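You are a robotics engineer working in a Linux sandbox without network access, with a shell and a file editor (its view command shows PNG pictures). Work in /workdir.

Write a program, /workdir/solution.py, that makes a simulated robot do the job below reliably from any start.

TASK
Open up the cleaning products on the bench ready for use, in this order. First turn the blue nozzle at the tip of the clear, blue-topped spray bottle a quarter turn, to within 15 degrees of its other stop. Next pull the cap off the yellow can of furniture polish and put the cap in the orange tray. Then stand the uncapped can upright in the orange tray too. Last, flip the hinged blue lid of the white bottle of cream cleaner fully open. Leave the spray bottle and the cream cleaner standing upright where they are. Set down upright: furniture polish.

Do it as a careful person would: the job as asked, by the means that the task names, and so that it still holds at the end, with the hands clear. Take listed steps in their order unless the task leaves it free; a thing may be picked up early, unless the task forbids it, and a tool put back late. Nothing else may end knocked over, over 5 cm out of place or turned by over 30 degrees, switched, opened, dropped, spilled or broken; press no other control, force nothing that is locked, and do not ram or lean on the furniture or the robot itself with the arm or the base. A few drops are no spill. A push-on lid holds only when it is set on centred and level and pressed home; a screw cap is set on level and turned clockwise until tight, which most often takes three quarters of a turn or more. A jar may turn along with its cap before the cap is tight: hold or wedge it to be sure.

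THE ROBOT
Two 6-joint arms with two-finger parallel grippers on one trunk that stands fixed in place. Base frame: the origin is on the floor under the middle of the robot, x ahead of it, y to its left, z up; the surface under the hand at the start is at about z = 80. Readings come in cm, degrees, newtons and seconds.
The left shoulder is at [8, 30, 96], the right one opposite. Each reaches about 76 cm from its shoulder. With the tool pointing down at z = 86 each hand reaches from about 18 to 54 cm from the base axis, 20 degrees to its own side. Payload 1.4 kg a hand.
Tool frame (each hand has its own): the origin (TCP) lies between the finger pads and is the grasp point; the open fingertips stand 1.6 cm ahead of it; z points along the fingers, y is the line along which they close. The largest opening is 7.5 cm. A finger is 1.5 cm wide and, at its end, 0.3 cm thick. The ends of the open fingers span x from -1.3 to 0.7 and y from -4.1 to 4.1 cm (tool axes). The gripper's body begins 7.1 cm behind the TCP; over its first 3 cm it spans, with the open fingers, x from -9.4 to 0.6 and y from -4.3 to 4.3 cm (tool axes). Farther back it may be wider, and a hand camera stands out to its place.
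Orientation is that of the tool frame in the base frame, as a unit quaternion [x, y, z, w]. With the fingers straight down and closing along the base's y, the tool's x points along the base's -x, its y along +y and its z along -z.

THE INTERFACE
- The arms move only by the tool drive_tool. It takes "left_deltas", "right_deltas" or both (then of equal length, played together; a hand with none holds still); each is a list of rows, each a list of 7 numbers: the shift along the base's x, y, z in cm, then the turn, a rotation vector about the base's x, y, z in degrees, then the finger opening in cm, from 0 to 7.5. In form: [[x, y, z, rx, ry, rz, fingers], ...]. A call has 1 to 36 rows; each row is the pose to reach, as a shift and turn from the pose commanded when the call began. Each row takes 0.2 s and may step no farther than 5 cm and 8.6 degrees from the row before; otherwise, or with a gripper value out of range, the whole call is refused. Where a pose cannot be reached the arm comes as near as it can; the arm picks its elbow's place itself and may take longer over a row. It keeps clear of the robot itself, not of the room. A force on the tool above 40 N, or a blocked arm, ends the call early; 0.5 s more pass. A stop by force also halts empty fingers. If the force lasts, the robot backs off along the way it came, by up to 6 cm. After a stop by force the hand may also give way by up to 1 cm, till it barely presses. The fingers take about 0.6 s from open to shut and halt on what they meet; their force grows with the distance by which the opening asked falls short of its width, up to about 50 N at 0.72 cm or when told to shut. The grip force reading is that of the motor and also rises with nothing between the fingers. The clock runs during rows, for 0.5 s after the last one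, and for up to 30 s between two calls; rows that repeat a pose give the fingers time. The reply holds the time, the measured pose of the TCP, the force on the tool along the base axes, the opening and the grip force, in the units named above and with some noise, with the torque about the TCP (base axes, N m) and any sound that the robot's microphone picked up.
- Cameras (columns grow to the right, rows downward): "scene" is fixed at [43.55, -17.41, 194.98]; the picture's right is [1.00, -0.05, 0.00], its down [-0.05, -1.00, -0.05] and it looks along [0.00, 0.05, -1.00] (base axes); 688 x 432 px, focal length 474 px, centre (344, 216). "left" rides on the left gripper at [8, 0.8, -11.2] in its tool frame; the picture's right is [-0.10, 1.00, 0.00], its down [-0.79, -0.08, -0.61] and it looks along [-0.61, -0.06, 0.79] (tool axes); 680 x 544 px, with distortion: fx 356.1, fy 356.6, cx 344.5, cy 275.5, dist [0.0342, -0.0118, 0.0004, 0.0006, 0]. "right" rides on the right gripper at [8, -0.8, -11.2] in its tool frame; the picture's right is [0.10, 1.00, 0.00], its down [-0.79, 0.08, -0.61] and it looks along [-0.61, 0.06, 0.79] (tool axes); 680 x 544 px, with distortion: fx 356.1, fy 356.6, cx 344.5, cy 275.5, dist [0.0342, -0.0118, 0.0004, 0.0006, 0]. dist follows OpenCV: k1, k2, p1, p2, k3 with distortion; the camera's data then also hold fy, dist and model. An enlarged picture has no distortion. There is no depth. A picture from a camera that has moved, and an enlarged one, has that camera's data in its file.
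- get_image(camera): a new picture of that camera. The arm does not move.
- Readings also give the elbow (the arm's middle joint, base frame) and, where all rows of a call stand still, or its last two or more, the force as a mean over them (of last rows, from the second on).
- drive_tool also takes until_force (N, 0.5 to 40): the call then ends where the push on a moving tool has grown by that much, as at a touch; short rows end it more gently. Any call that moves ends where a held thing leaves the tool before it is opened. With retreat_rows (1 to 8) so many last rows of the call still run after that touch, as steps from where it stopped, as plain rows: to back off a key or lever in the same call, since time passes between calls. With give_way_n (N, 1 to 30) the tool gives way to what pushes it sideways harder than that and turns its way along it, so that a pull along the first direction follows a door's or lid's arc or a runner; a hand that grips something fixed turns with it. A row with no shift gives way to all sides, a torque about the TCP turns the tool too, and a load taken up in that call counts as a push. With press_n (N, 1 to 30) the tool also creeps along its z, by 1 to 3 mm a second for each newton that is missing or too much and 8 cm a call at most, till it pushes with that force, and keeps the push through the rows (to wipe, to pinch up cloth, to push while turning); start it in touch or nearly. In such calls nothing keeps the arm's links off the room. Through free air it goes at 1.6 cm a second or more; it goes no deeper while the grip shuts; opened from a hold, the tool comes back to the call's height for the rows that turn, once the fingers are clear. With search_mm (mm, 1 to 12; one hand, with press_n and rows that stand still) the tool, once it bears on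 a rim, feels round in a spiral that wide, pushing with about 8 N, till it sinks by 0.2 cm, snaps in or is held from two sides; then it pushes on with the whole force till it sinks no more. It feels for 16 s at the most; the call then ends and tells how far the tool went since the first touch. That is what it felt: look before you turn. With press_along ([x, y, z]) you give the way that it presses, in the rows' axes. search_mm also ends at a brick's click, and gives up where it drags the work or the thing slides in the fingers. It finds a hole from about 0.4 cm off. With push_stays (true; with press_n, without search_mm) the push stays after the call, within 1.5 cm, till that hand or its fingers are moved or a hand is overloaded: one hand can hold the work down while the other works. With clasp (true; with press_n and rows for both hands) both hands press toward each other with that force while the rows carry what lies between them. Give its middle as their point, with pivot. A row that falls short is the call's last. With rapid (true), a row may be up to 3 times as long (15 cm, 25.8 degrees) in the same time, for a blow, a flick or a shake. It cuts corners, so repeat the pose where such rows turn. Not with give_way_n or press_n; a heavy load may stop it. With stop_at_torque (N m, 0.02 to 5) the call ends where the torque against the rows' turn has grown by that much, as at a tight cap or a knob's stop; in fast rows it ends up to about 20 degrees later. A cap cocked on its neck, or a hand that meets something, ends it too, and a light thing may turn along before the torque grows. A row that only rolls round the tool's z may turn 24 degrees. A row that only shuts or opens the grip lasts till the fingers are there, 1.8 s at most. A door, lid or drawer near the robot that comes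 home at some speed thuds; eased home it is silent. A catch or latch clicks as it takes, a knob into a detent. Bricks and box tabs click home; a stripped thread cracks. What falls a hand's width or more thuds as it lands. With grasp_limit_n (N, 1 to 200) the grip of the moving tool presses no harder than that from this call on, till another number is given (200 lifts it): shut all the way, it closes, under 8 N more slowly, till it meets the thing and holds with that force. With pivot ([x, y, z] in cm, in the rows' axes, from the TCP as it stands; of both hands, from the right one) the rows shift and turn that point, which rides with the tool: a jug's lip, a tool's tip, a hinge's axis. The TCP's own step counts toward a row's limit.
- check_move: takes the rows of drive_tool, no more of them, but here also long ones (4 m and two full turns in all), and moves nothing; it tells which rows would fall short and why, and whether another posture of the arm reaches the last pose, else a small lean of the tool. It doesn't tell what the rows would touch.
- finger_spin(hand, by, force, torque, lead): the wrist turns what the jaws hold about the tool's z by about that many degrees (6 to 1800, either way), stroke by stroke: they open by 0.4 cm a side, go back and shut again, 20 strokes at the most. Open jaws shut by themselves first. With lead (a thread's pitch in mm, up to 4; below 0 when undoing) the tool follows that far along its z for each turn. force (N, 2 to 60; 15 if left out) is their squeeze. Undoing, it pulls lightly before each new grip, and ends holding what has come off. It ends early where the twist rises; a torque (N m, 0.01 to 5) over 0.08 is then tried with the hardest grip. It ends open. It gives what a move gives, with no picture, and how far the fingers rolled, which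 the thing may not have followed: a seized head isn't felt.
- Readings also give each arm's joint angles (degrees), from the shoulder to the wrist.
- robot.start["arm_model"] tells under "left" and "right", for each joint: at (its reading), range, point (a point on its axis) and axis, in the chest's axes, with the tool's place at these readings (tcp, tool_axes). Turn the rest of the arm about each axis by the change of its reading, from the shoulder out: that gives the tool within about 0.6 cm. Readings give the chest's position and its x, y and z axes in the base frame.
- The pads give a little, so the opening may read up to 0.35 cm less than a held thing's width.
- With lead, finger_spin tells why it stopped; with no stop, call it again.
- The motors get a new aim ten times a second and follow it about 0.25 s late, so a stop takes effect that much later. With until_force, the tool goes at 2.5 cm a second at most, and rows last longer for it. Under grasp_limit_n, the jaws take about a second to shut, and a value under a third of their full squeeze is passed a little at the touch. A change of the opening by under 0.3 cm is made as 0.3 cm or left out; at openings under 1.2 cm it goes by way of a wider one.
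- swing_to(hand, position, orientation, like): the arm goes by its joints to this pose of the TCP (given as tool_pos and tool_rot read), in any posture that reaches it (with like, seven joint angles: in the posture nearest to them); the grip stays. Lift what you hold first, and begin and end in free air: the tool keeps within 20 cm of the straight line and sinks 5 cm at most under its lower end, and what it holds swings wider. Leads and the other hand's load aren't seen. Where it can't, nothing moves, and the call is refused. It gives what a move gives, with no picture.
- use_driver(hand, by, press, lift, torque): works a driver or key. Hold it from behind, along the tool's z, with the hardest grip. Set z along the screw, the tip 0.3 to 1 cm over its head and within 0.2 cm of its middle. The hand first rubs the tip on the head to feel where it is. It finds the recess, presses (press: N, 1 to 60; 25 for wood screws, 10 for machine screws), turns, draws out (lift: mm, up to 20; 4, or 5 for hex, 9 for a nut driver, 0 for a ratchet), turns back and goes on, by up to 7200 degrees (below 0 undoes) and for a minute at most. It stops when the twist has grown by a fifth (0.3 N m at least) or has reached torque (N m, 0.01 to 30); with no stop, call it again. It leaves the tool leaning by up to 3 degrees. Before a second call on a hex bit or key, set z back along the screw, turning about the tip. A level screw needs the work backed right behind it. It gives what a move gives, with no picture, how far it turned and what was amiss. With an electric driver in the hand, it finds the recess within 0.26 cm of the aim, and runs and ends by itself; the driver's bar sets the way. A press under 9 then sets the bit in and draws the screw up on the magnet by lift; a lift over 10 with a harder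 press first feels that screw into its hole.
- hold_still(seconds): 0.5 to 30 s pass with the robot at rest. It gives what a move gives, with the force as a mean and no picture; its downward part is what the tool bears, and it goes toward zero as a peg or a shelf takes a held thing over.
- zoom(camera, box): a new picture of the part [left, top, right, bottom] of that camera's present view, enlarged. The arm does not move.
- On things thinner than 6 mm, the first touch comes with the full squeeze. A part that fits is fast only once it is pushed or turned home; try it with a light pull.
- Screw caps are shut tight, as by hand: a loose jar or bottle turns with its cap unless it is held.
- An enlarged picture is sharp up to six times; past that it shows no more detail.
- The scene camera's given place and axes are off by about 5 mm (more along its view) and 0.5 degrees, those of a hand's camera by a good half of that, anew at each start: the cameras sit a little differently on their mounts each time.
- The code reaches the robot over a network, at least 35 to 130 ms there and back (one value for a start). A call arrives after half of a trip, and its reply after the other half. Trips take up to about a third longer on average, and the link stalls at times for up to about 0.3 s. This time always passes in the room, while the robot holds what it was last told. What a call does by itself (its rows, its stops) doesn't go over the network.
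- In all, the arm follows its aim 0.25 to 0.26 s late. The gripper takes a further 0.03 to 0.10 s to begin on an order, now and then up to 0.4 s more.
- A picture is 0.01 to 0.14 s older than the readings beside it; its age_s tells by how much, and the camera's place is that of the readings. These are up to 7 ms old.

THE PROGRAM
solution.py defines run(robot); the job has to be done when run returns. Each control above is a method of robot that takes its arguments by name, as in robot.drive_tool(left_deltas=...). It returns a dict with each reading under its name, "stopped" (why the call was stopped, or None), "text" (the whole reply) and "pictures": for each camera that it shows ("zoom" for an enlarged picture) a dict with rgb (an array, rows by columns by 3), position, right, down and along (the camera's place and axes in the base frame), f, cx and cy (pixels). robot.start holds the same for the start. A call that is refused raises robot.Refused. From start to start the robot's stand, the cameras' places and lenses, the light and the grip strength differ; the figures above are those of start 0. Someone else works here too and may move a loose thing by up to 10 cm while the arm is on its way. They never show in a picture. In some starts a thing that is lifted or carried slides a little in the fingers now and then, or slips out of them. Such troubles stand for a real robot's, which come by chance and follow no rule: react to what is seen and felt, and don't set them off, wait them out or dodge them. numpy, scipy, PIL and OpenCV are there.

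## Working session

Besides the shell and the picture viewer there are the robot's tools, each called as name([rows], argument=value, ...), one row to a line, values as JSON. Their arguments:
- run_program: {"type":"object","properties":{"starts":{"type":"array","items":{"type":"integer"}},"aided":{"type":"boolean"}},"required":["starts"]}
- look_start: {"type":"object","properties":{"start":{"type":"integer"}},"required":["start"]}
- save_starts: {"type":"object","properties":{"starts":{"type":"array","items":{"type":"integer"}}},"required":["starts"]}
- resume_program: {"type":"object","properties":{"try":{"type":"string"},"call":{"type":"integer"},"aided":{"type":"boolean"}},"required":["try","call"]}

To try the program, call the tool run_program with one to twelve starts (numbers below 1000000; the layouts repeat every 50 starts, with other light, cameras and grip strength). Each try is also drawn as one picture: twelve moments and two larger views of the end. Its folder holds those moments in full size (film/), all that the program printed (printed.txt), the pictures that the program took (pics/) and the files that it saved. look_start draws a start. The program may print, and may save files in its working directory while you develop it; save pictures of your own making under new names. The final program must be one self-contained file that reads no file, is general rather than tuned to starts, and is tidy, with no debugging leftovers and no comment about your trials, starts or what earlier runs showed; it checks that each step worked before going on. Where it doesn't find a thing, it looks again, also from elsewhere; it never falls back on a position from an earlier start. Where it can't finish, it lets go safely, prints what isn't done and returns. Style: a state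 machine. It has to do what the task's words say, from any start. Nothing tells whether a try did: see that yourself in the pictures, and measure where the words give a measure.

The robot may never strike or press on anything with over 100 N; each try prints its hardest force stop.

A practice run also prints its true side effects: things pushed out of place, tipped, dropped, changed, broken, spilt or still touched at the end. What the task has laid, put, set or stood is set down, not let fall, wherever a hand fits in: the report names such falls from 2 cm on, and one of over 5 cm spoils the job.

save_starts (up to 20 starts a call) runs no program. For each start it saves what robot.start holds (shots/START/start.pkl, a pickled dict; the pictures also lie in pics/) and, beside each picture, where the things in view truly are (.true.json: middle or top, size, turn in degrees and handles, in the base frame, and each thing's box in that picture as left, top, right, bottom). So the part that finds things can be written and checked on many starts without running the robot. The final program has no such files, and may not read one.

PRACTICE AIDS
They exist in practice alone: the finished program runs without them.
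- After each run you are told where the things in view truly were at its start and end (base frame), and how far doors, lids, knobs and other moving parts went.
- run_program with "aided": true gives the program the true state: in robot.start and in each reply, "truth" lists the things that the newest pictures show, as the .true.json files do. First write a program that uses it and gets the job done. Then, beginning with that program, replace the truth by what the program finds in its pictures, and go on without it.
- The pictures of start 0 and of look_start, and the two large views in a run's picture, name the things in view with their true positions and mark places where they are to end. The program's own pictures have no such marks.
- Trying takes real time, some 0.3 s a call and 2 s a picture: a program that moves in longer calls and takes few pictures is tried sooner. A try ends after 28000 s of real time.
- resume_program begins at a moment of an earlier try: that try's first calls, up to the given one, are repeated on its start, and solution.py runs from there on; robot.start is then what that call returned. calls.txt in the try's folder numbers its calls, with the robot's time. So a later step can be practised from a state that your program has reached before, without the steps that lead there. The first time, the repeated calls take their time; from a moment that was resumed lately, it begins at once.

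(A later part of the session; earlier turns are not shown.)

```bash
cd /workdir/src; cat c_things.py d_arm.py
```

```text
# ---------------------------------------------------------------- the things

SPRAY_AXIS = np.array([-5.4, 0, 0])
CAN_RADIUS = 2.85
LID_HINGE = np.array([2.0, 0, -0.3])

NOZZLE = np.vstack([rounded(0.75, 0.75, 0.47, -0.9), rounded(0.63, 0.63, 0.43, 0.83), rounded(0.56, 0.56, 0.38, 0.91),
                    block((-0.67, 0.67), (-0.35, 0.35), [0.79]), block((-0.35, 0.35), (-0.67, 0.67), [0.79])])[:, [2, 0, 1]]
SPRAY = Shape(
    'blue', moving=[NOZZLE], hinge=((0, 0, 0), (-1, 0, 0)),
    parts=[slab([(-1.14, -1.24), (-0.19, -2.66), (-0.81, -3.79), (-2.34, -3.1), (-2.38, -2.0)], 0.52),
           slab([(-0.19, -2.66), (1.0, -3.81), (-0.02, -4.35), (-0.81, -3.79)], 0.52),
           slab([(1.0, -3.81), (1.96, -4.73), (1.45, -5.39), (-0.02, -4.35)], 0.52),
           slab([(1.96, -4.73), (3.98, -6.1), (3.74, -6.51), (1.45, -5.39)], 0.52),
           lathe((1.7, -6.46), (1.7, -4.79), (1.58, -4.64)) + SPRAY_AXIS],
    covers=[slab([(-0.88, 0.8), (-0.88, -1.3), (-2.4, -2.05), (-4.2, -2.9), (-7, -2.7), (-8.3, -0.8), (-4, 0.85)], 1.0),
            lathe((1.6, -4.66), (1.35, -2.8)) + SPRAY_AXIS])
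NOZZLE_ALONE = Shape('blue', [], SPRAY.covers, moving=[NOZZLE], hinge=((0, 0, 0), (-1, 0, 0)), reach=0.2)
CAP_SHELL = lathe((2.84, -2.63), (2.76, 2.18), (2.68, 2.45), (2.4, 2.55), (1.2, 2.6))
CAN_WALL = lathe((2.78, -18.4), (2.78, -2.98))
CAPPED_CAN = Shape('yellow', [CAP_SHELL, CAN_WALL], seams=(0, 1), plain=0.6, reach=1.3, enough=0.55)
CAN_HEAD = [lathe((2.72, -2.9), (2.3, -1.85), (1.5, -0.8)), lathe((1.53, -0.8), (1.53, -0.5)), lathe((0.78, -0.5), (0.75, 0.7))]
OPEN_CAN = Shape('yellow', [CAN_WALL, *CAN_HEAD], seams=(0, 1, 2, 3), plain=0.7, reach=0.7, enough=0.45)
CAP = Shape('yellow', [CAP_SHELL], plain=0.2)
FLIP_TOP = Shape('blue', [lathe((2.0, -1.93), (2.0, -0.5))], hinge=(LID_HINGE, (0, 1, 0)), seams=(1,), habit=0.001,
                 moving=[lathe((1.98, -0.45), (1.98, 0.28), (1.92, 0.41), (1.78, 0.47)),
                         block((-2.35, -1.7), (-0.73, 0.73), (-0.33, -0.06))])
TRAY = Shape('orange', [np.vstack([rounded(13.5, 11.3, 2.2, 0), rounded(13.5, 11.3, 2.2, -0.6), rounded(11.7, 9.5, 2, -5.2)])],
             reach=4.5)
TRAY_WALLS = [np.vstack([block((side * 12.2, side * 13.6), (-11.3, 11.3), [0.4]), block([side * 11.5], (-9.5, 9.5), [-5])])
              for side in (-1, 1)]
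TRAY_WALLS += [np.vstack([block((-13.5, 13.5), (side * 10, side * 11.4), [0.4]), block((-11.7, 11.7), [side * 9.3], [-5])])
               for side in (-1, 1)]

SPRAY_BULK = np.vstack([beads((-5.4, 0, -23, 4), (-5.4, 0, -16, 4), (-5.4, 0, -10, 2.2), (-5.4, 0, -3, 1.7)),
                        beads((-10, 0, -0.8, 0.8), (-7, 0, -0.7, 1.3), (-1.9, 0, -0.2, 1.1), (0, 0, 0, 0.9)),
                        beads((-1.4, 0, -2.7, 1), (1.7, 0, -5.05, 0.6), (3.8, 0, -6.3, 0.5))])
CAN_BULK = beads((0, 0, -17, CAN_RADIUS), (0, 0, -2.3, CAN_RADIUS))
CAP_BULK = np.vstack([beads((0, 0, 0, CAN_RADIUS)), np.c_[ring(1.85, 1.6, 8), np.ones(8)]])
CREAM_BULK = np.vstack([beads((0, y, -19, 2.4), (0, y, -7, 2.4), (0, 0, -1.3, 2)) for y in (-1.7, 1.7)])
TRAY_BULK = np.vstack([beads(*[(*corner, 0.8) for corner in np.vstack([wall, wall[:1]])])
                       for wall in (rounded(12.8, 10.6, 2, -0.8)[::2], rounded(12.2, 10, 2, -3)[::2])])


def standing(height, yaws=(0,)):
    return [np.array([0, 0, BENCH + height, 0, 0, yaw, 0], float) for yaw in yaws]


def lying(headings):
    return [np.r_[0, 0, BENCH + CAN_RADIUS, tilt(UP, turn([0, 0, heading])[:, 0]), 0] for heading in headings]


def stands(state):
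    return np.linalg.norm(state[3:5]) < 30


class Thing:
    """What is known of one thing: its shape, the room it takes and where it was last seen."""

    def __init__(self, name, shape, bulk, patch, stances, yaw=0.01, weight=0.0):
        self.name, self.shape, self.bulk, self.weight = name, shape, bulk, weight
        self.patch = patch                       # least and greatest area of its colour in a picture, in cm2
        self.stances = stances                   # lists of states worth trying when looking for it, standing ones first
        self.yaw = yaw                           # how far its yaw may be from the nearest of those
        self.height = stances[0][0][2] - BENCH   # of its origin, when it stands
        self.state = self.anchor = None
        self.lost = True

    @property
    def place(self):
        return self.state[:3].copy()

    @property
    def axes(self):
        return Shape.axes(self.state)

    @property
    def stands(self):
        return stands(self.state)

    def spheres(self, state=None):
        state = self.state if state is None else state
        return moved(self.bulk, state[:3], Shape.axes(state))

    def guesses(self, stances, view, pixel):
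        """A state for each of these stances, with the middle of its colour at this pixel."""
        stances = [np.r_[stance[:6], 0 if self.state is None else self.state[6]] for stance in stances]
        middles = [self.shape.points(stance).mean(0) for stance in stances]
        return [stance + np.r_[view.at_height(pixel, middle[2]) - middle, np.zeros(4)]
                for stance, middle in zip(stances, middles)]

    def put(self, state, doubt=0.3):
        """Take it to stand on the bench here; sightings from now on calibrate the arms against that."""
        self.state = np.r_[state[:2], BENCH + self.height, 0, 0, state[5:]]
        self.anchor = (*self.state[:6], doubt, doubt, 0.25, 0.3, 0.3, 5 * doubt)

# ---------------------------------------------------------------- the arms

PALM_BULK = np.vstack([beads((x, -3.1, -8.6, 1.5), (x, 3.1, -8.6, 1.5)) for x in (-8, -5.6, -3.2, -0.8)]
                      + [beads((-4.45, 0, -11.5, 3.3), (-4.45, 0, -19, 3.3), (-9, 0, -16.5, 3.6)),
                         beads((0, 0, -11.5, 1.3), (6, 0, -12, 1.3), (8.3, 0, -12, 2.3))])
FINGER_BULK = np.vstack([beads((tip, 0.25, 1.35, 0.25), (waist, 0.4, -1.8, 0.4), (root, 1.1, -6.6, 1.1))
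                         for tip, waist, root in ((0.45, 0.3, -0.4), (0, -1.4, -4.4), (-0.4, -3.2, -8.4))])
FINGER_SOLID = np.vstack([block((0.85, -0.7), (-0.15, 0.5), [1.8]), block((0.85, -9.4), (-0.15, 2.3), [-7.1])])
PALM_SOLID = np.vstack([block((0.6, -9.4), (-4.3, 4.3), (-7.1, -10)), block((-1.5, -12), (-3, 3), [-22])])
WIDE_OPEN = 7.5


class Arm:
    """One arm, steered in the base frame as the scene camera sees it."""
    DRAG = np.array([0.16, 0.45, 0.42, 0.34, 0.24, 0.2])     # how far friction holds each joint back
    NIMBLE = np.array([0.3, 0.1, 0.15, 1, 1, 0.01])          # each joint's part in a small correction
    STIFFNESS = np.array([80.0, 80, 80, 10, 10, 10])         # N m per radian
    PLAY = np.array([0.15, 0.15, 0.15, 0.6, 0.6, 0.6])       # what joint offsets leave unexplained

    def __init__(self, rig, side):
        self.rig, self.side = rig, side
        start = rig.robot.start
        self.model, self.chest = start['arm_model'][side], np.array(start['chest position'])
        self.nominal = self.chain = Chain(self.model, self.chest)
        self.offset = np.zeros(6)      # true minus read joint angles
        self.shift = np.zeros(2)       # where the scene camera has the robot's base
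        self.mount = np.zeros(3)       # the camera's error of place, in its own axes
        self.rub = np.zeros(6)         # the way each joint last moved
        self.sightings = {}
        self.opening = WIDE_OPEN
        self.held = None               # the thing it carries
        self.hold = None               # that thing's origin and axes, in the tool frame
        self.command = self.motors()
        self.lens = View(start['pictures'][side]), self.read_pose()

    def reading(self, name):
        return self.rig.readings[f'{self.side}_{name}']

    def read_pose(self):
        return np.array(self.reading('tool_pos')), Rotation.from_quat(self.reading('tool_rot')).as_matrix()

    def motors(self):
        return self.nominal.solve(*self.read_pose(), np.array(self.reading('joint angles'))[self.chain.used])[0]

    def joints(self):
        return self.motors() + self.offset

    def pose(self):
        return self.chain.pose(self.joints())

    def solve(self, position, axes, guess=None):
        """Joint angles for a pose and their margin to the limits, below zero if out of reach."""
        joints, miss = self.chain.solve(position, axes, np.array([0.0, 20, 90, 0, 90, 0]) if guess is None else guess)
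        return joints, self.chain.margin(joints - self.offset) if miss < 0.1 else -1 - miss

    def spheres(self, joints, opening=None):
        """The room that the arm takes: as it is, or else empty and with this opening."""
        position, axes, points, _ = self.chain.links(joints)
        finger = FINGER_BULK + [0, (self.reading('gripper_width') if opening is None else opening) / 2, 0, 0]
        load = [moved(self.held.bulk, *self.hold)] if self.held and opening is None else []
        hand = np.vstack([PALM_BULK, finger, finger * [1, -1, 1, 1]] + load)
        return np.vstack([moved(hand, position, axes), beads(*np.c_[points[2:5], [4, 3.6, 3.6]])])

    def grips(self):
        """Whether the jaws are shut on something as wide as the can."""
        return self.opening == 0 and 4.6 < self.reading('gripper_width') < 6.4

    def note_hold(self, thing):
        position, axes = self.pose()
        self.hold = axes.T @ (thing.place - position), axes.T @ thing.axes

    def carried(self):
        """The state of what the hand carries."""
        position, axes = self.pose()
        return np.r_[position + axes @ self.hold[0], tilt(UP, axes @ self.hold[1][:, 2]), 0]

    def solids(self):
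        """The two fingers and the palm as convex solids."""
        position, axes = self.pose()
        finger = FINGER_SOLID + [0, self.reading('gripper_width') / 2, 0]
        return [solid @ axes.T + position for solid in (finger, finger * [1, -1, 1], PALM_SOLID)]

    def flex(self, force, joints=None):
        """How far the command has to lead the joints for the tool to exert a force."""
        slope = self.chain.jacobian(self.joints() if joints is None else joints)[:3]
        return np.degrees(np.degrees(slope.T @ force) / 100 / self.STIFFNESS)

    def burden(self):
        """For each joint, from -1 to 1, which way a heavy load pulls it."""
        return np.clip(self.flex(-self.held.weight * UP) / 0.15, -1, 1) if self.held else np.zeros(6)

    def lead(self, path, allowance=1.0):
        """Commands that take the joints along a path, allowing for their present load and for friction.

        Under a heavy load they end by leaving friction to bear part of it, since a command that stays
        far ahead of the arm counts as a blockage.
        """
        now, burden = self.joints(), self.burden()
        drag = self.DRAG * np.where(np.abs(burden) > 0.5, 1.45, allowance)
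        ahead, commands = self.command - now, []
        for joints in path:
            rub = np.clip(self.rub + (joints - now) / 0.15, -1, 1)
            ahead = ahead + drag * (rub - self.rub)
            self.rub, now = rub, joints
            commands.append(joints + ahead)
        if burden.any():
            rub, self.rub = self.rub, np.where(np.abs(burden) > 0.5, burden, self.rub)
            commands += [commands[-1]] * 2 + [commands[-1] + drag * (self.rub - rub)]
        return commands

    def halted(self):
        """The command that a stop leaves, from which a loaded arm has sagged."""
        weight = self.held.weight if self.held and self.grips() else 0
        self.rub = self.burden() * (weight > 0)
        return self.motors() + self.flex(0.65 * weight * UP)

    def trace(self, poses):
        """Joint angles along these poses, from where the arm is."""
        path = [self.joints()]
        for position, axes in poses:
            joints, margin = self.solve(position, axes, path[-1])
            if margin < 0:
                raise Trouble(f'the {self.side} arm does not reach that far')
            path.append(joints)
        return path[1:]

    def follow(self, poses, **options):
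        self.rig.drive({self: self.lead(self.trace(poses))}, **options)

    def line(self, position, axes=None, step=2.0, **options):
        """Go straight to a pose, so many cm a row."""
        start, start_axes = self.pose()
        swing = np.zeros(3) if axes is None else turn_of(axes @ start_axes.T)
        rows = 1 + int(max(np.linalg.norm(position - start) / step, np.linalg.norm(swing) / (2.5 * step)))
        self.follow([(start + (position - start) * t, turn(swing * t) @ start_axes)
                     for t in np.arange(1, rows + 1) / rows], **options)

    def settle(self, position, axes, within=0.15, step=2.0):
        """Go to a pose through free air and work off what friction leaves, mostly with the wrist."""
        self.line(position, axes, step)
        for _ in range(5):
            joints, miss = self.joints(), position - self.pose()[0]
            if np.linalg.norm(miss) < within:
                return
            slope = self.chain.jacobian(joints)[:3] * self.NIMBLE
            nudge = self.NIMBLE * (slope.T @ np.linalg.solve(slope @ slope.T + 4e-4 * np.eye(3), miss))
            self.rig.drive({self: self.lead([joints + nudge], allowance=0.6)})
        if np.linalg.norm(position - self.pose()[0]) > within + 0.6:
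            raise Trouble(f'the {self.side} hand does not get to its place')

    def exert(self, force, rows=1):
        """Stay in place against what the hand touches, and push with just this force."""
        self.rub = np.zeros(6)
        self.rig.drive({self: np.linspace(self.command, self.motors() + self.flex(force), rows + 1)[1:]})

    def grip(self, opening, rows=3, **options):
        """Move the fingers alone; returns the opening they come to."""
        self.opening = opening
        self.rig.drive({self: [self.command] * rows}, **options)
        return self.reading('gripper_width')

    def zoom(self, box=(0, 0, 680, 544)):
        view = self.rig.picture(self.side, list(box))
        view.screens = self.rig.left.solids() + self.rig.right.solids()
        view.origin = view.origin + self.mount @ view.axes
        return view.carry(self.read_pose(), self.pose())

    def camera(self):
        """The hand camera's present place, as a view."""
        lens, pose = self.lens
        self.lens = lens.carry(pose, self.pose()), self.pose()
        return lens

    def look(self, points, spare):
        """An enlarged picture of these points."""
        return self.zoom(self.camera().box(points, spare))

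    def align_camera(self):
        """Correct the camera's place by where it shows the open fingertips."""
        view = self.zoom([215, 130, 475, 338])
        position, axes = self.pose()
        tips = np.array([[0.55, -3.92, 1.55], [0.55, 3.92, 1.55]]) @ axes.T + position
        brightness, seen = view.rgb.max(2), []
        for column, row in view.pixel(tips).astype(int):
            corner = np.maximum([column - 70, row - 70], 0)
            window = brightness[corner[1]:corner[1] + 170, corner[0]:corner[0] + 140]
            dark = patches(window < (np.median(window[:20]) + np.percentile(window, 8)) / 2, 100)
            if not dark:
                return False
            seen.append(corner + dark[0][dark[0][:, 1] <= dark[0][:, 1].min() + 6].mean(0))
        fit = least_squares(lambda shift: (view.pixel(tips - shift @ view.axes) - seen).ravel(), np.zeros(3))
        if np.abs(fit.x).max() > 0.9 or np.abs(fit.fun).max() > 9:
            return False
        self.mount = self.mount + fit.x
        return True

    def calibrate(self, thing, state, covariance):
        """Fit joint offsets and base shift to all sightings so far; returns this one as they now place it."""
        known = np.r_[self.offset, self.shift]
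        slope = np.c_[self.chain.jacobian(self.joints(), state[:3]), np.eye(6, 2)]
        error = slope @ known - (state[:6] - thing.anchor[:6])
        self.sightings.setdefault(thing.anchor, []).append((slope, error, covariance[:6, :6] + np.diag(self.PLAY ** 2)))
        information, pull = np.diag(np.r_[np.full(6, 2.5), 1.3, 1.3] ** -2), np.zeros(8)
        for anchor, group in self.sightings.items():
            slopes, errors, covariances = zip(*group)
            noise = np.kron(np.ones((len(group),) * 2), np.diag(np.square(anchor[6:]))) + block_diag(*covariances)
            weighted = np.linalg.solve(noise, np.vstack(slopes)).T
            information += weighted @ np.vstack(slopes)
            pull += weighted @ np.hstack(errors)
        fitted = np.linalg.solve(information, pull)
        self.offset, self.shift = fitted[:6], fitted[6:]
        self.chain = Chain(self.model, self.chest + [*self.shift, 0])
        return state + np.r_[slope @ (fitted - known), 0]


class Rig:
    """The robot: its latest readings, its two arms and its cameras."""

    def __init__(self, robot):
        self.robot, self.readings = robot, robot.start
        self.gains = {camera: colour_gains(picture['rgb']) for camera, picture in robot.start['pictures'].items()}
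        self.left, self.right = Arm(self, 'left'), Arm(self, 'right')
        self.arms = self.left, self.right

    def picture(self, camera, box=None):
        reply = self.robot.get_image(camera=camera) if box is None else self.robot.zoom(camera=camera, box=box)
        if 'left_tool_pos' in reply:
            self.readings = reply
        return View(reply['pictures'][camera if box is None else 'zoom'], self.gains[camera])

    def overhead(self, box=None):
        return self.picture('scene', box)

    def drive(self, commands, **options):
        """Play lists of joint commands, one row each, split further where a step would be too long."""
        arms = list(commands)
        stretch = 3 if options.get('rapid') else 1
        rows = [np.array([arm.command for arm in arms])]
        for goal in np.stack([commands[arm] for arm in arms], 1):
            pairs = [(arm.nominal.pose(a), arm.nominal.pose(b)) for arm, a, b in zip(arms, rows[-1], goal)]
            size = max(max(np.linalg.norm(a[0] - b[0]) / 4.2, np.linalg.norm(turn_of(a[1] @ b[1].T)) / 7.2) for a, b in pairs)
            rows += list(np.linspace(rows[-1], goal, 2 + int(size / stretch))[1:])
        for first in range(1, len(rows), 36):
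            batch, deltas = np.array(rows[first:first + 36]), {}
            for k, arm in enumerate(arms):
                start, start_axes = arm.nominal.pose(arm.command)
                deltas[f'{arm.side}_deltas'] = [np.r_[position - start, turn_of(axes @ start_axes.T), arm.opening].tolist()
                                                for position, axes in map(arm.nominal.pose, batch[:, k])]
            self.readings = self.robot.drive_tool(**deltas, **options)
            stopped = self.readings['stopped']
            for k, arm in enumerate(arms):
                arm.command = arm.halted() if stopped else batch[-1, k]
            if stopped:
                raise Trouble(f'a move was stopped: {stopped}')
```

```bash
cd /workdir/src; cat e_bench.py g_main.py
```

```text
# ---------------------------------------------------------------- finding things and ways among them

class Bench:
    """The things on the bench, how to find them and how to move the arms among them."""
    PARKED = {'left': ([28, 48, 108], tool(40, 25)), 'right': ([31, -42, 108], tool(-25, 25))}
    LOOKOUTS = {'left': ([26, 24, 112], tool(-8, 54)), 'right': ([26, -24, 112], tool(8, 54))}
    CONVINCING = 0.6      # the share of an outline that has to fit where a thing is not known to be

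    def __init__(self, rig):
        self.rig = rig
        self.spray = Thing('spray bottle', SPRAY, SPRAY_BULK, (1, 30), [standing(26.4, range(0, 360, 10))], yaw=10)
        self.can = Thing('can', CAPPED_CAN, np.vstack([CAN_BULK, CAP_BULK]), (8, 140), [standing(19)], weight=2.7)
        self.cream = Thing('cream cleaner', FLIP_TOP, CREAM_BULK, (3, 50), [standing(21, range(-60, 61, 10))], yaw=10)
        self.tray = Thing('tray', TRAY, TRAY_BULK, (120, 900), [standing(5.3, range(-75, 91, 15))], yaw=12)
        self.cap = Thing('cap', CAP, CAP_BULK, (8, 60), [standing(2.6), lying(range(0, 180, 15))])
        self.things = [self.spray, self.can, self.cream, self.tray]
        self.loose = []       # things that may stand or lie anywhere
        self.floor = None     # spots in the tray, in its own frame, with the bare room around each

    def part_can(self):
        """From now on the can and its cap are two things."""
        can, cap = self.can, self.cap
        can.shape, can.bulk, can.anchor = OPEN_CAN, CAN_BULK, None
        can.patch, can.stances = (2, 140), can.stances + [lying(range(0, 360, 10))]
        cap.state, cap.lost = can.state.copy(), False
        self.things.append(cap)
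        self.loose = [can, cap]

    def resting(self, but=()):
        """The things that have been seen and are in neither hand."""
        carried = [arm.held for arm in self.rig.arms]
        return [thing for thing in self.things if thing.state is not None and thing not in (*but, *carried)]

    def screened(self, view, thing):
        """The view, told of the tray's walls if they may hide part of the thing."""
        if thing in self.loose and self.tray.state is not None:
            view.screens = view.screens + [wall @ self.tray.axes.T + self.tray.place for wall in TRAY_WALLS]
        return view

    def leads(self, thing, whole):
        """Lists of guesses at a thing's state, one for each likely patch of its colour and way of resting."""
        shape, options = thing.shape, []
        for patch, stances in itertools.product(patches(whole.tint(shape.colour)[1], 12), thing.stances):
            guesses = thing.guesses(stances, whole, patch.mean(0))
            middle = shape.points(guesses[0]).mean(0)
            near = min(np.linalg.norm(middle - arm.chain.points[1]) for arm in self.rig.arms) < 86
            near &= thing.state is None or np.linalg.norm((middle - thing.place)[:2]) < 40
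            if near and whole.depth(middle) > 10 and thing.patch[0] < len(patch) / whole.scale(middle) ** 2 < thing.patch[1]:
                options.append((shape.search(whole, guesses, 5)[0][0], guesses))
        return [guesses for _, guesses in sorted(options, key=lambda option: -option[0])[:4 * len(thing.stances)]]

    def examine(self, thing, guesses, whole, zoom, doubt):
        """How well the thing fits near these guesses in an enlarged picture, and its state there."""
        shape, lean = thing.shape, doubt + (0 if stands(guesses[0]) else 8)
        likely = guesses + [state for _, state, _ in shape.search(whole, guesses, 6)[:6]]
        view = self.screened(zoom(whole.box(np.vstack([shape.points(state) for state in likely]), 2)), thing)
        others = self.resting(but=[thing])
        for state, quality, _ in shape.fit(view, guesses, 6, [6, 6, max(doubt, 1.5), lean, lean, thing.yaw, 0.01]):
            if view.shows(shape.points(state)) > 0.55 and all(
                    gap(thing.spheres(state), other.spheres()) > -1.5 - doubt / 2 for other in others):
                return quality, state
        return 0.0, None

    def spot(self, thing, whole, zoom, doubt):
        """The thing's state as a camera shows it, or None; doubt is that about the camera's aim."""
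        best = 0.0, None
        if thing.state is not None and whole.shows(thing.shape.points(thing.state)) > 0.5:
            best = self.examine(thing, [thing.state], whole, zoom, doubt)
        for guesses in self.leads(thing, whole) if best[0] < self.CONVINCING else []:
            best = max(best, self.examine(thing, guesses, whole, zoom, doubt), key=lambda fit: fit[0])
            if best[0] > self.CONVINCING + 0.1:
                break
        return best[1] if best[0] > self.CONVINCING else None

    def note(self, thing, state, doubt):
        thing.state, thing.lost = state, False
        if thing not in self.loose:
            thing.put(state, doubt)

    def scan(self, things, arm=None):
        """Look for things from above, or with an arm's camera; returns those that do not show."""
        zoom, doubt = (arm.zoom, 2.5) if arm else (self.rig.overhead, 0.3)
        whole, unseen = zoom(), []
        for thing in things:
            state = self.spot(thing, whole, zoom, doubt)
            if state is None:
                unseen.append(thing)
                continue
            self.note(thing, state, doubt)
            if thing is self.tray and self.floor is None:
                self.map_tray(zoom(whole.box(TRAY.points(state), 1)), state)
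        return unseen

    def seek(self, things):
        """Look for things once more from above, then with each hand's camera."""
        things = things and self.scan(things)
        for arm in self.rig.arms:
            if things:
                self.travel(arm, arm.solve(*self.LOOKOUTS[arm.side])[0])
                things = self.scan(things, arm)
                self.park(arm)

    def confirm(self):
        """Make sure from above, as far as the arms let it be seen, that nobody has moved anything."""
        whole, shifted = self.rig.overhead(), []
        for thing in self.resting(but=[self.can] if self.in_tray(self.can) else []):
            leeway = 1 + 2 * (thing.anchor[6] if thing.anchor else 1)
            match, state, _ = thing.shape.search(whole, [thing.state], 5)[0]
            if match < 0.3 or np.linalg.norm((state - thing.state)[:2]) > leeway:
                state = self.spot(thing, whole, self.rig.overhead, 0.3)
            if state is not None and np.linalg.norm((state - thing.state)[:2]) > leeway:
                self.note(thing, state, 0.3)
                shifted.append(thing.name)
        if shifted:
            raise Trouble(f'the {" and the ".join(shifted)} moved')

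    def map_tray(self, view, state):
        """Find the bare part of the tray's floor; what lies in the tray shows by its pattern."""
        grid = block(np.arange(-11.5, 11.6, 0.25), np.arange(-9.25, 9.3, 0.25), [-4.9]).reshape(93, 75, 3)
        pixels = view.pixel(grid @ Shape.axes(state).T + state[:3]).astype(np.float32) - 0.5
        floor = cv2.remap(view.rgb, pixels[..., 0], pixels[..., 1], cv2.INTER_LINEAR, borderMode=cv2.BORDER_REFLECT)
        green = floor[..., 1]
        pattern = cv2.blur(np.abs(green - cv2.GaussianBlur(green, (0, 0), 2)), (5, 5)) / np.median(floor[..., 0])
        covered = cv2.morphologyEx((pattern > 0.02).astype(np.uint8), cv2.MORPH_OPEN, np.ones((13, 13)),
                                   borderType=cv2.BORDER_CONSTANT, borderValue=0)
        bare = np.ones(green.shape, np.uint8)
        for patch in patches(covered, 300):
            cv2.fillConvexPoly(bare, cv2.convexHull(patch.astype(np.int32)), 0)
        room = cv2.distanceTransform(np.pad(bare, 1), cv2.DIST_L2, 5)[1:-1, 1:-1] / 4
        self.floor = np.c_[grid[2::4, 1::4].reshape(-1, 3), room[2::4, 1::4].ravel()]

    def tray_spots(self):
        return moved(self.floor, self.tray.place, self.tray.axes)

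    def bench_spots(self):
        """Spots of the bench between the things that stand on it."""
        corners = np.array([thing.place for thing in (self.spray, self.cream, self.tray) if thing.state is not None])
        middles = np.vstack([np.linspace(a, b, 15) for a, b in itertools.product(corners, corners)])
        spots = np.unique(np.round(np.vstack([middles - [x, 0, 0] for x in (0, 4, 8)]) / 2) * 2, axis=0)
        return np.c_[spots[:, :2], np.full((len(spots), 2), [BENCH, np.inf])]

    def in_tray(self, thing):
        if thing not in self.loose or thing not in self.resting() or thing.lost:
            return False
        offset = (thing.spheres()[:, :3].mean(0) - self.tray.place) @ self.tray.axes
        return abs(offset[0]) < 11 and abs(offset[1]) < 9

    def sight(self, arm, thing, slack=3.0, twist=4.0, angles=None):
        """Measure a thing with an arm's camera.

        It is expected within about slack cm and twist degrees of its state; angles are guesses
        at its moving part's angle, if that is unknown.
        """
        expected = thing.state * [1, 1, 1, 0, 0, 1, 1] if thing.anchor else thing.state
        sightline = thing.place - arm.camera().origin
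        tries = itertools.product((0, -0.08, 0.08) if slack > 2 else [0], (0, -1.5, 1.5) if twist > 2 else [0], angles or [expected[6]])
        guesses = [np.r_[expected[:6] + np.r_[sightline * stretch, unit(sightline) * twist * roll], angle] for stretch, roll, angle in tries]
        view = arm.look(np.vstack([thing.shape.points(guess) for guess in guesses[:len(angles or [0])]]), 1 + slack)
        view = self.screened(view, thing)
        spread = [slack, slack, slack, twist, twist, max(twist, 2.5), 60 if angles else 0.01]
        state, quality, covariance = thing.shape.fit(view, guesses, 1.5 + slack, spread, expected)[0]
        thing.lost = quality < thing.shape.enough or np.linalg.norm(state[:3] - thing.place) > 1 + 1.4 * slack
        if thing.lost:
            raise Trouble(f'the {thing.name} is not where it was')
        if thing is not self.spray:
            state[5], covariance[5, 5] = expected[5], 90 ** 2
        thing.state = arm.calibrate(thing, state, covariance) if thing.anchor else state
        if thing is not self.spray:
            thing.state[5] = expected[5]

    def resight(self, arm, thing, angles=None):
        """Measure again what this arm has just seen."""
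        self.sight(arm, thing, 0.5, 1.2, angles)

    def obstacles(self, arm, but=()):
        """Spheres of the things and of the other arm."""
        return np.vstack([thing.spheres() for thing in self.resting(but)]
                         + [other.spheres(other.joints()) for other in self.rig.arms if other not in (arm, *but)])

    @staticmethod
    def rate(arm, poses, obstacles, opening):
        """How good a run of poses is: the least of its clearance in cm and of its weighted other margins."""
        worst, joints = np.inf, None
        for pose in poses:
            joints, margin = arm.solve(*pose, joints)
            if margin < 3:
                return -np.inf
            spheres = arm.spheres(joints, opening)
            worst = min(worst, margin / 3, gap(spheres, obstacles), 4 * ((spheres[:, 2] - spheres[:, 3]).min() - BENCH))
        return worst

    @staticmethod
    def clearance(spheres, obstacles):
        return min(gap(spheres, obstacles), (spheres[:, 2] - spheres[:, 3]).min() - BENCH)

    def travel(self, arm, goal, wanted=3.5):
        """Go to these joint angles by the shortest of some ways that keeps clear of everything."""
        if np.abs(goal - arm.joints()).max() < 2:
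            return
        self.confirm()
        start, obstacles = arm.joints(), self.obstacles(arm)

        def room(joints):
            return self.clearance(arm.spheres(joints), obstacles)

        def detours(joints):
            position, axes = arm.chain.pose(joints)
            inward = unit((arm.chain.points[1] - position) * [1, 1, 0])
            shifts = [UP * up - unit(axes[:, 2] * [1, 1, 0]) * back + inward * draw for up, back, draw in
                      ((6, 0, 0), (0, 6, 0), (7, 7, 0), (15, 4, 4), (4, 4, 12), (15, 4, 14), (25, 0, 15))]
            solved = [arm.solve(position + shift, axes, joints) for shift in shifts]
            return [joints] + [via for via, margin in solved if margin > 2]

        def length(route):
            return sum(np.abs(b - a).max() for a, b in zip(route, route[1:]))

        ends = room(start), room(goal)
        routes = [(start, a, b, goal) for a, b in itertools.product(detours(start), detours(goal))]
        for distance in (wanted, 1.0):
            for route in sorted(routes, key=length):
                path = np.vstack([np.linspace(a, b, 1 + int(np.ceil(np.abs(b - a).max() / 3)))[1:]
                                  for a, b in zip(route, route[1:])])
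                steps = np.arange(len(path))
                need = np.minimum(distance, np.minimum(ends[0] + 0.15 * steps, ends[1] + 0.15 * steps[::-1]) - 0.3)
                if all(room(joints) >= least for joints, least in zip(path, need)):
                    self.rig.drive({arm: arm.lead(path)})
                    self.confirm()
                    return
        raise Trouble(f'no clear way for the {arm.side} arm')

    def park(self, arm):
        self.travel(arm, arm.solve(*self.PARKED[arm.side])[0])



# ---------------------------------------------------------------- the state machine

class State(enum.Enum):
    PREPARE = 'clear the view'
    SURVEY = 'look the bench over'
    NOZZLE = "turn the spray bottle's nozzle"
    UNCAP = 'pull the cap off the can'
    STOW_CAP = 'put the cap in the tray'
    STOW_CAN = 'stand the can upright in the tray'
    LID = "flip the cream cleaner's lid open"
    RECOVER = 'let go and draw back'
    UNLOAD = 'empty the hands'
    END = 'end'


class Job:
    """Each state has a method that returns the next state.

    Every step is followed by SURVEY, which checks what is done and picks the first step that is not.
    Trouble in any state leads to RECOVER.
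    """
    TRIES = 5

    def __init__(self, robot):
        self.rig = Rig(robot)
        self.bench = Bench(self.rig)
        self.nozzle, self.polish, self.lid = Nozzle(self.bench), Polish(self.bench), Lid(self.bench)
        self.visits = collections.Counter()

    def undone(self):
        """The steps that are left, in their order, each with the things that it needs."""
        bench = self.bench
        steps = [(State.NOZZLE, self.nozzle.done(), [bench.spray]),
                 (State.UNCAP, bool(bench.loose), [bench.can, bench.tray]),
                 (State.STOW_CAP, bench.in_tray(bench.cap), [bench.cap, bench.tray]),
                 (State.STOW_CAN, bench.in_tray(bench.can) and bench.can.stands, [bench.can, bench.tray]),
                 (State.LID, self.lid.done(), [bench.cream])]
        return {state: things for state, done, things in steps if not done}

    def prepare(self):
        for arm, side in zip(self.rig.arms, (1, -1)):
            arm.line(np.array([28.0, 33 * side, 102]), tool(0, 65), 3)
            self.bench.park(arm)
            print('align', arm.align_camera(), arm.mount.round(2))
        return State.SURVEY

    def survey(self):
        bench, loads = self.bench, [arm.held for arm in self.rig.arms if arm.held]
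        for arm in self.rig.arms:
            if not arm.held:
                bench.park(arm)
        unseen = bench.scan([thing for thing in bench.things if thing not in loads])
        if not loads:
            bench.seek([thing for thing in unseen if thing.lost or thing not in bench.loose])
        state, needed = next(iter(self.undone().items()), (State.END, []))
        lost = [thing for thing in needed if thing.lost and thing not in loads]
        if loads and (lost or self.visits[state] >= 3):
            return State.UNLOAD
        for thing in lost:
            print(f'The {thing.name} is not to be found.')
        return State.END if lost or self.visits[state] >= self.TRIES else state

    def turn_nozzle(self):
        self.nozzle.turn()
        return State.SURVEY

    def uncap(self):
        self.polish.uncap()
        return State.SURVEY

    def stow_cap(self):
        self.polish.stow(self.bench.cap)
        return State.SURVEY

    def stow_can(self):
        self.polish.stow(self.bench.can)
        return State.SURVEY

    def flip_lid(self):
        self.lid.flip()
        return State.SURVEY

    def recover(self):
        for arm in self.rig.arms:
            if arm.held and not arm.grips():
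                self.polish.write_off(arm)
            elif not arm.held:
                self.let_go(arm)
        return State.SURVEY

    def unload(self):
        for arm in self.rig.arms:
            if arm.held:
                self.polish.put_back(arm)
                self.bench.park(arm)
        return State.SURVEY

    def let_go(self, arm):
        """Stop pushing, free the fingers and back them away from whatever they are near."""
        if gap(arm.spheres(arm.joints()), self.bench.obstacles(arm)) > 3:
            return
        arm.exert(np.zeros(3), 3)
        width = arm.reading('gripper_width')
        if arm.opening == 0 and width > 0.5:
            arm.grip(min(width + 2, WIDE_OPEN), rows=5)
        position, axes = arm.pose()
        with contextlib.suppress(Trouble):
            arm.line(position - 8 * axes[:, 2] + 0.5 * UP, step=1)

    def run(self):
        actions = {State.PREPARE: self.prepare, State.SURVEY: self.survey, State.NOZZLE: self.turn_nozzle,
                   State.UNCAP: self.uncap, State.STOW_CAP: self.stow_cap, State.STOW_CAN: self.stow_can,
                   State.LID: self.flip_lid, State.RECOVER: self.recover, State.UNLOAD: self.unload}
        state = State.PREPARE
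        while state is not State.END:
            self.visits[state] += 1
            print('STATE', state.name); tr()
            try:
                state = actions[state]()
            except (Trouble, self.rig.robot.Refused) as trouble:
                print(f'Could not {state.value}: {trouble}.')
                state = State.RECOVER if self.visits[State.RECOVER] < 3 * self.TRIES else State.END
        for state in self.undone():
            print(f'Not done: {state.value}.')


def run(robot):
    Job(robot).run()
```

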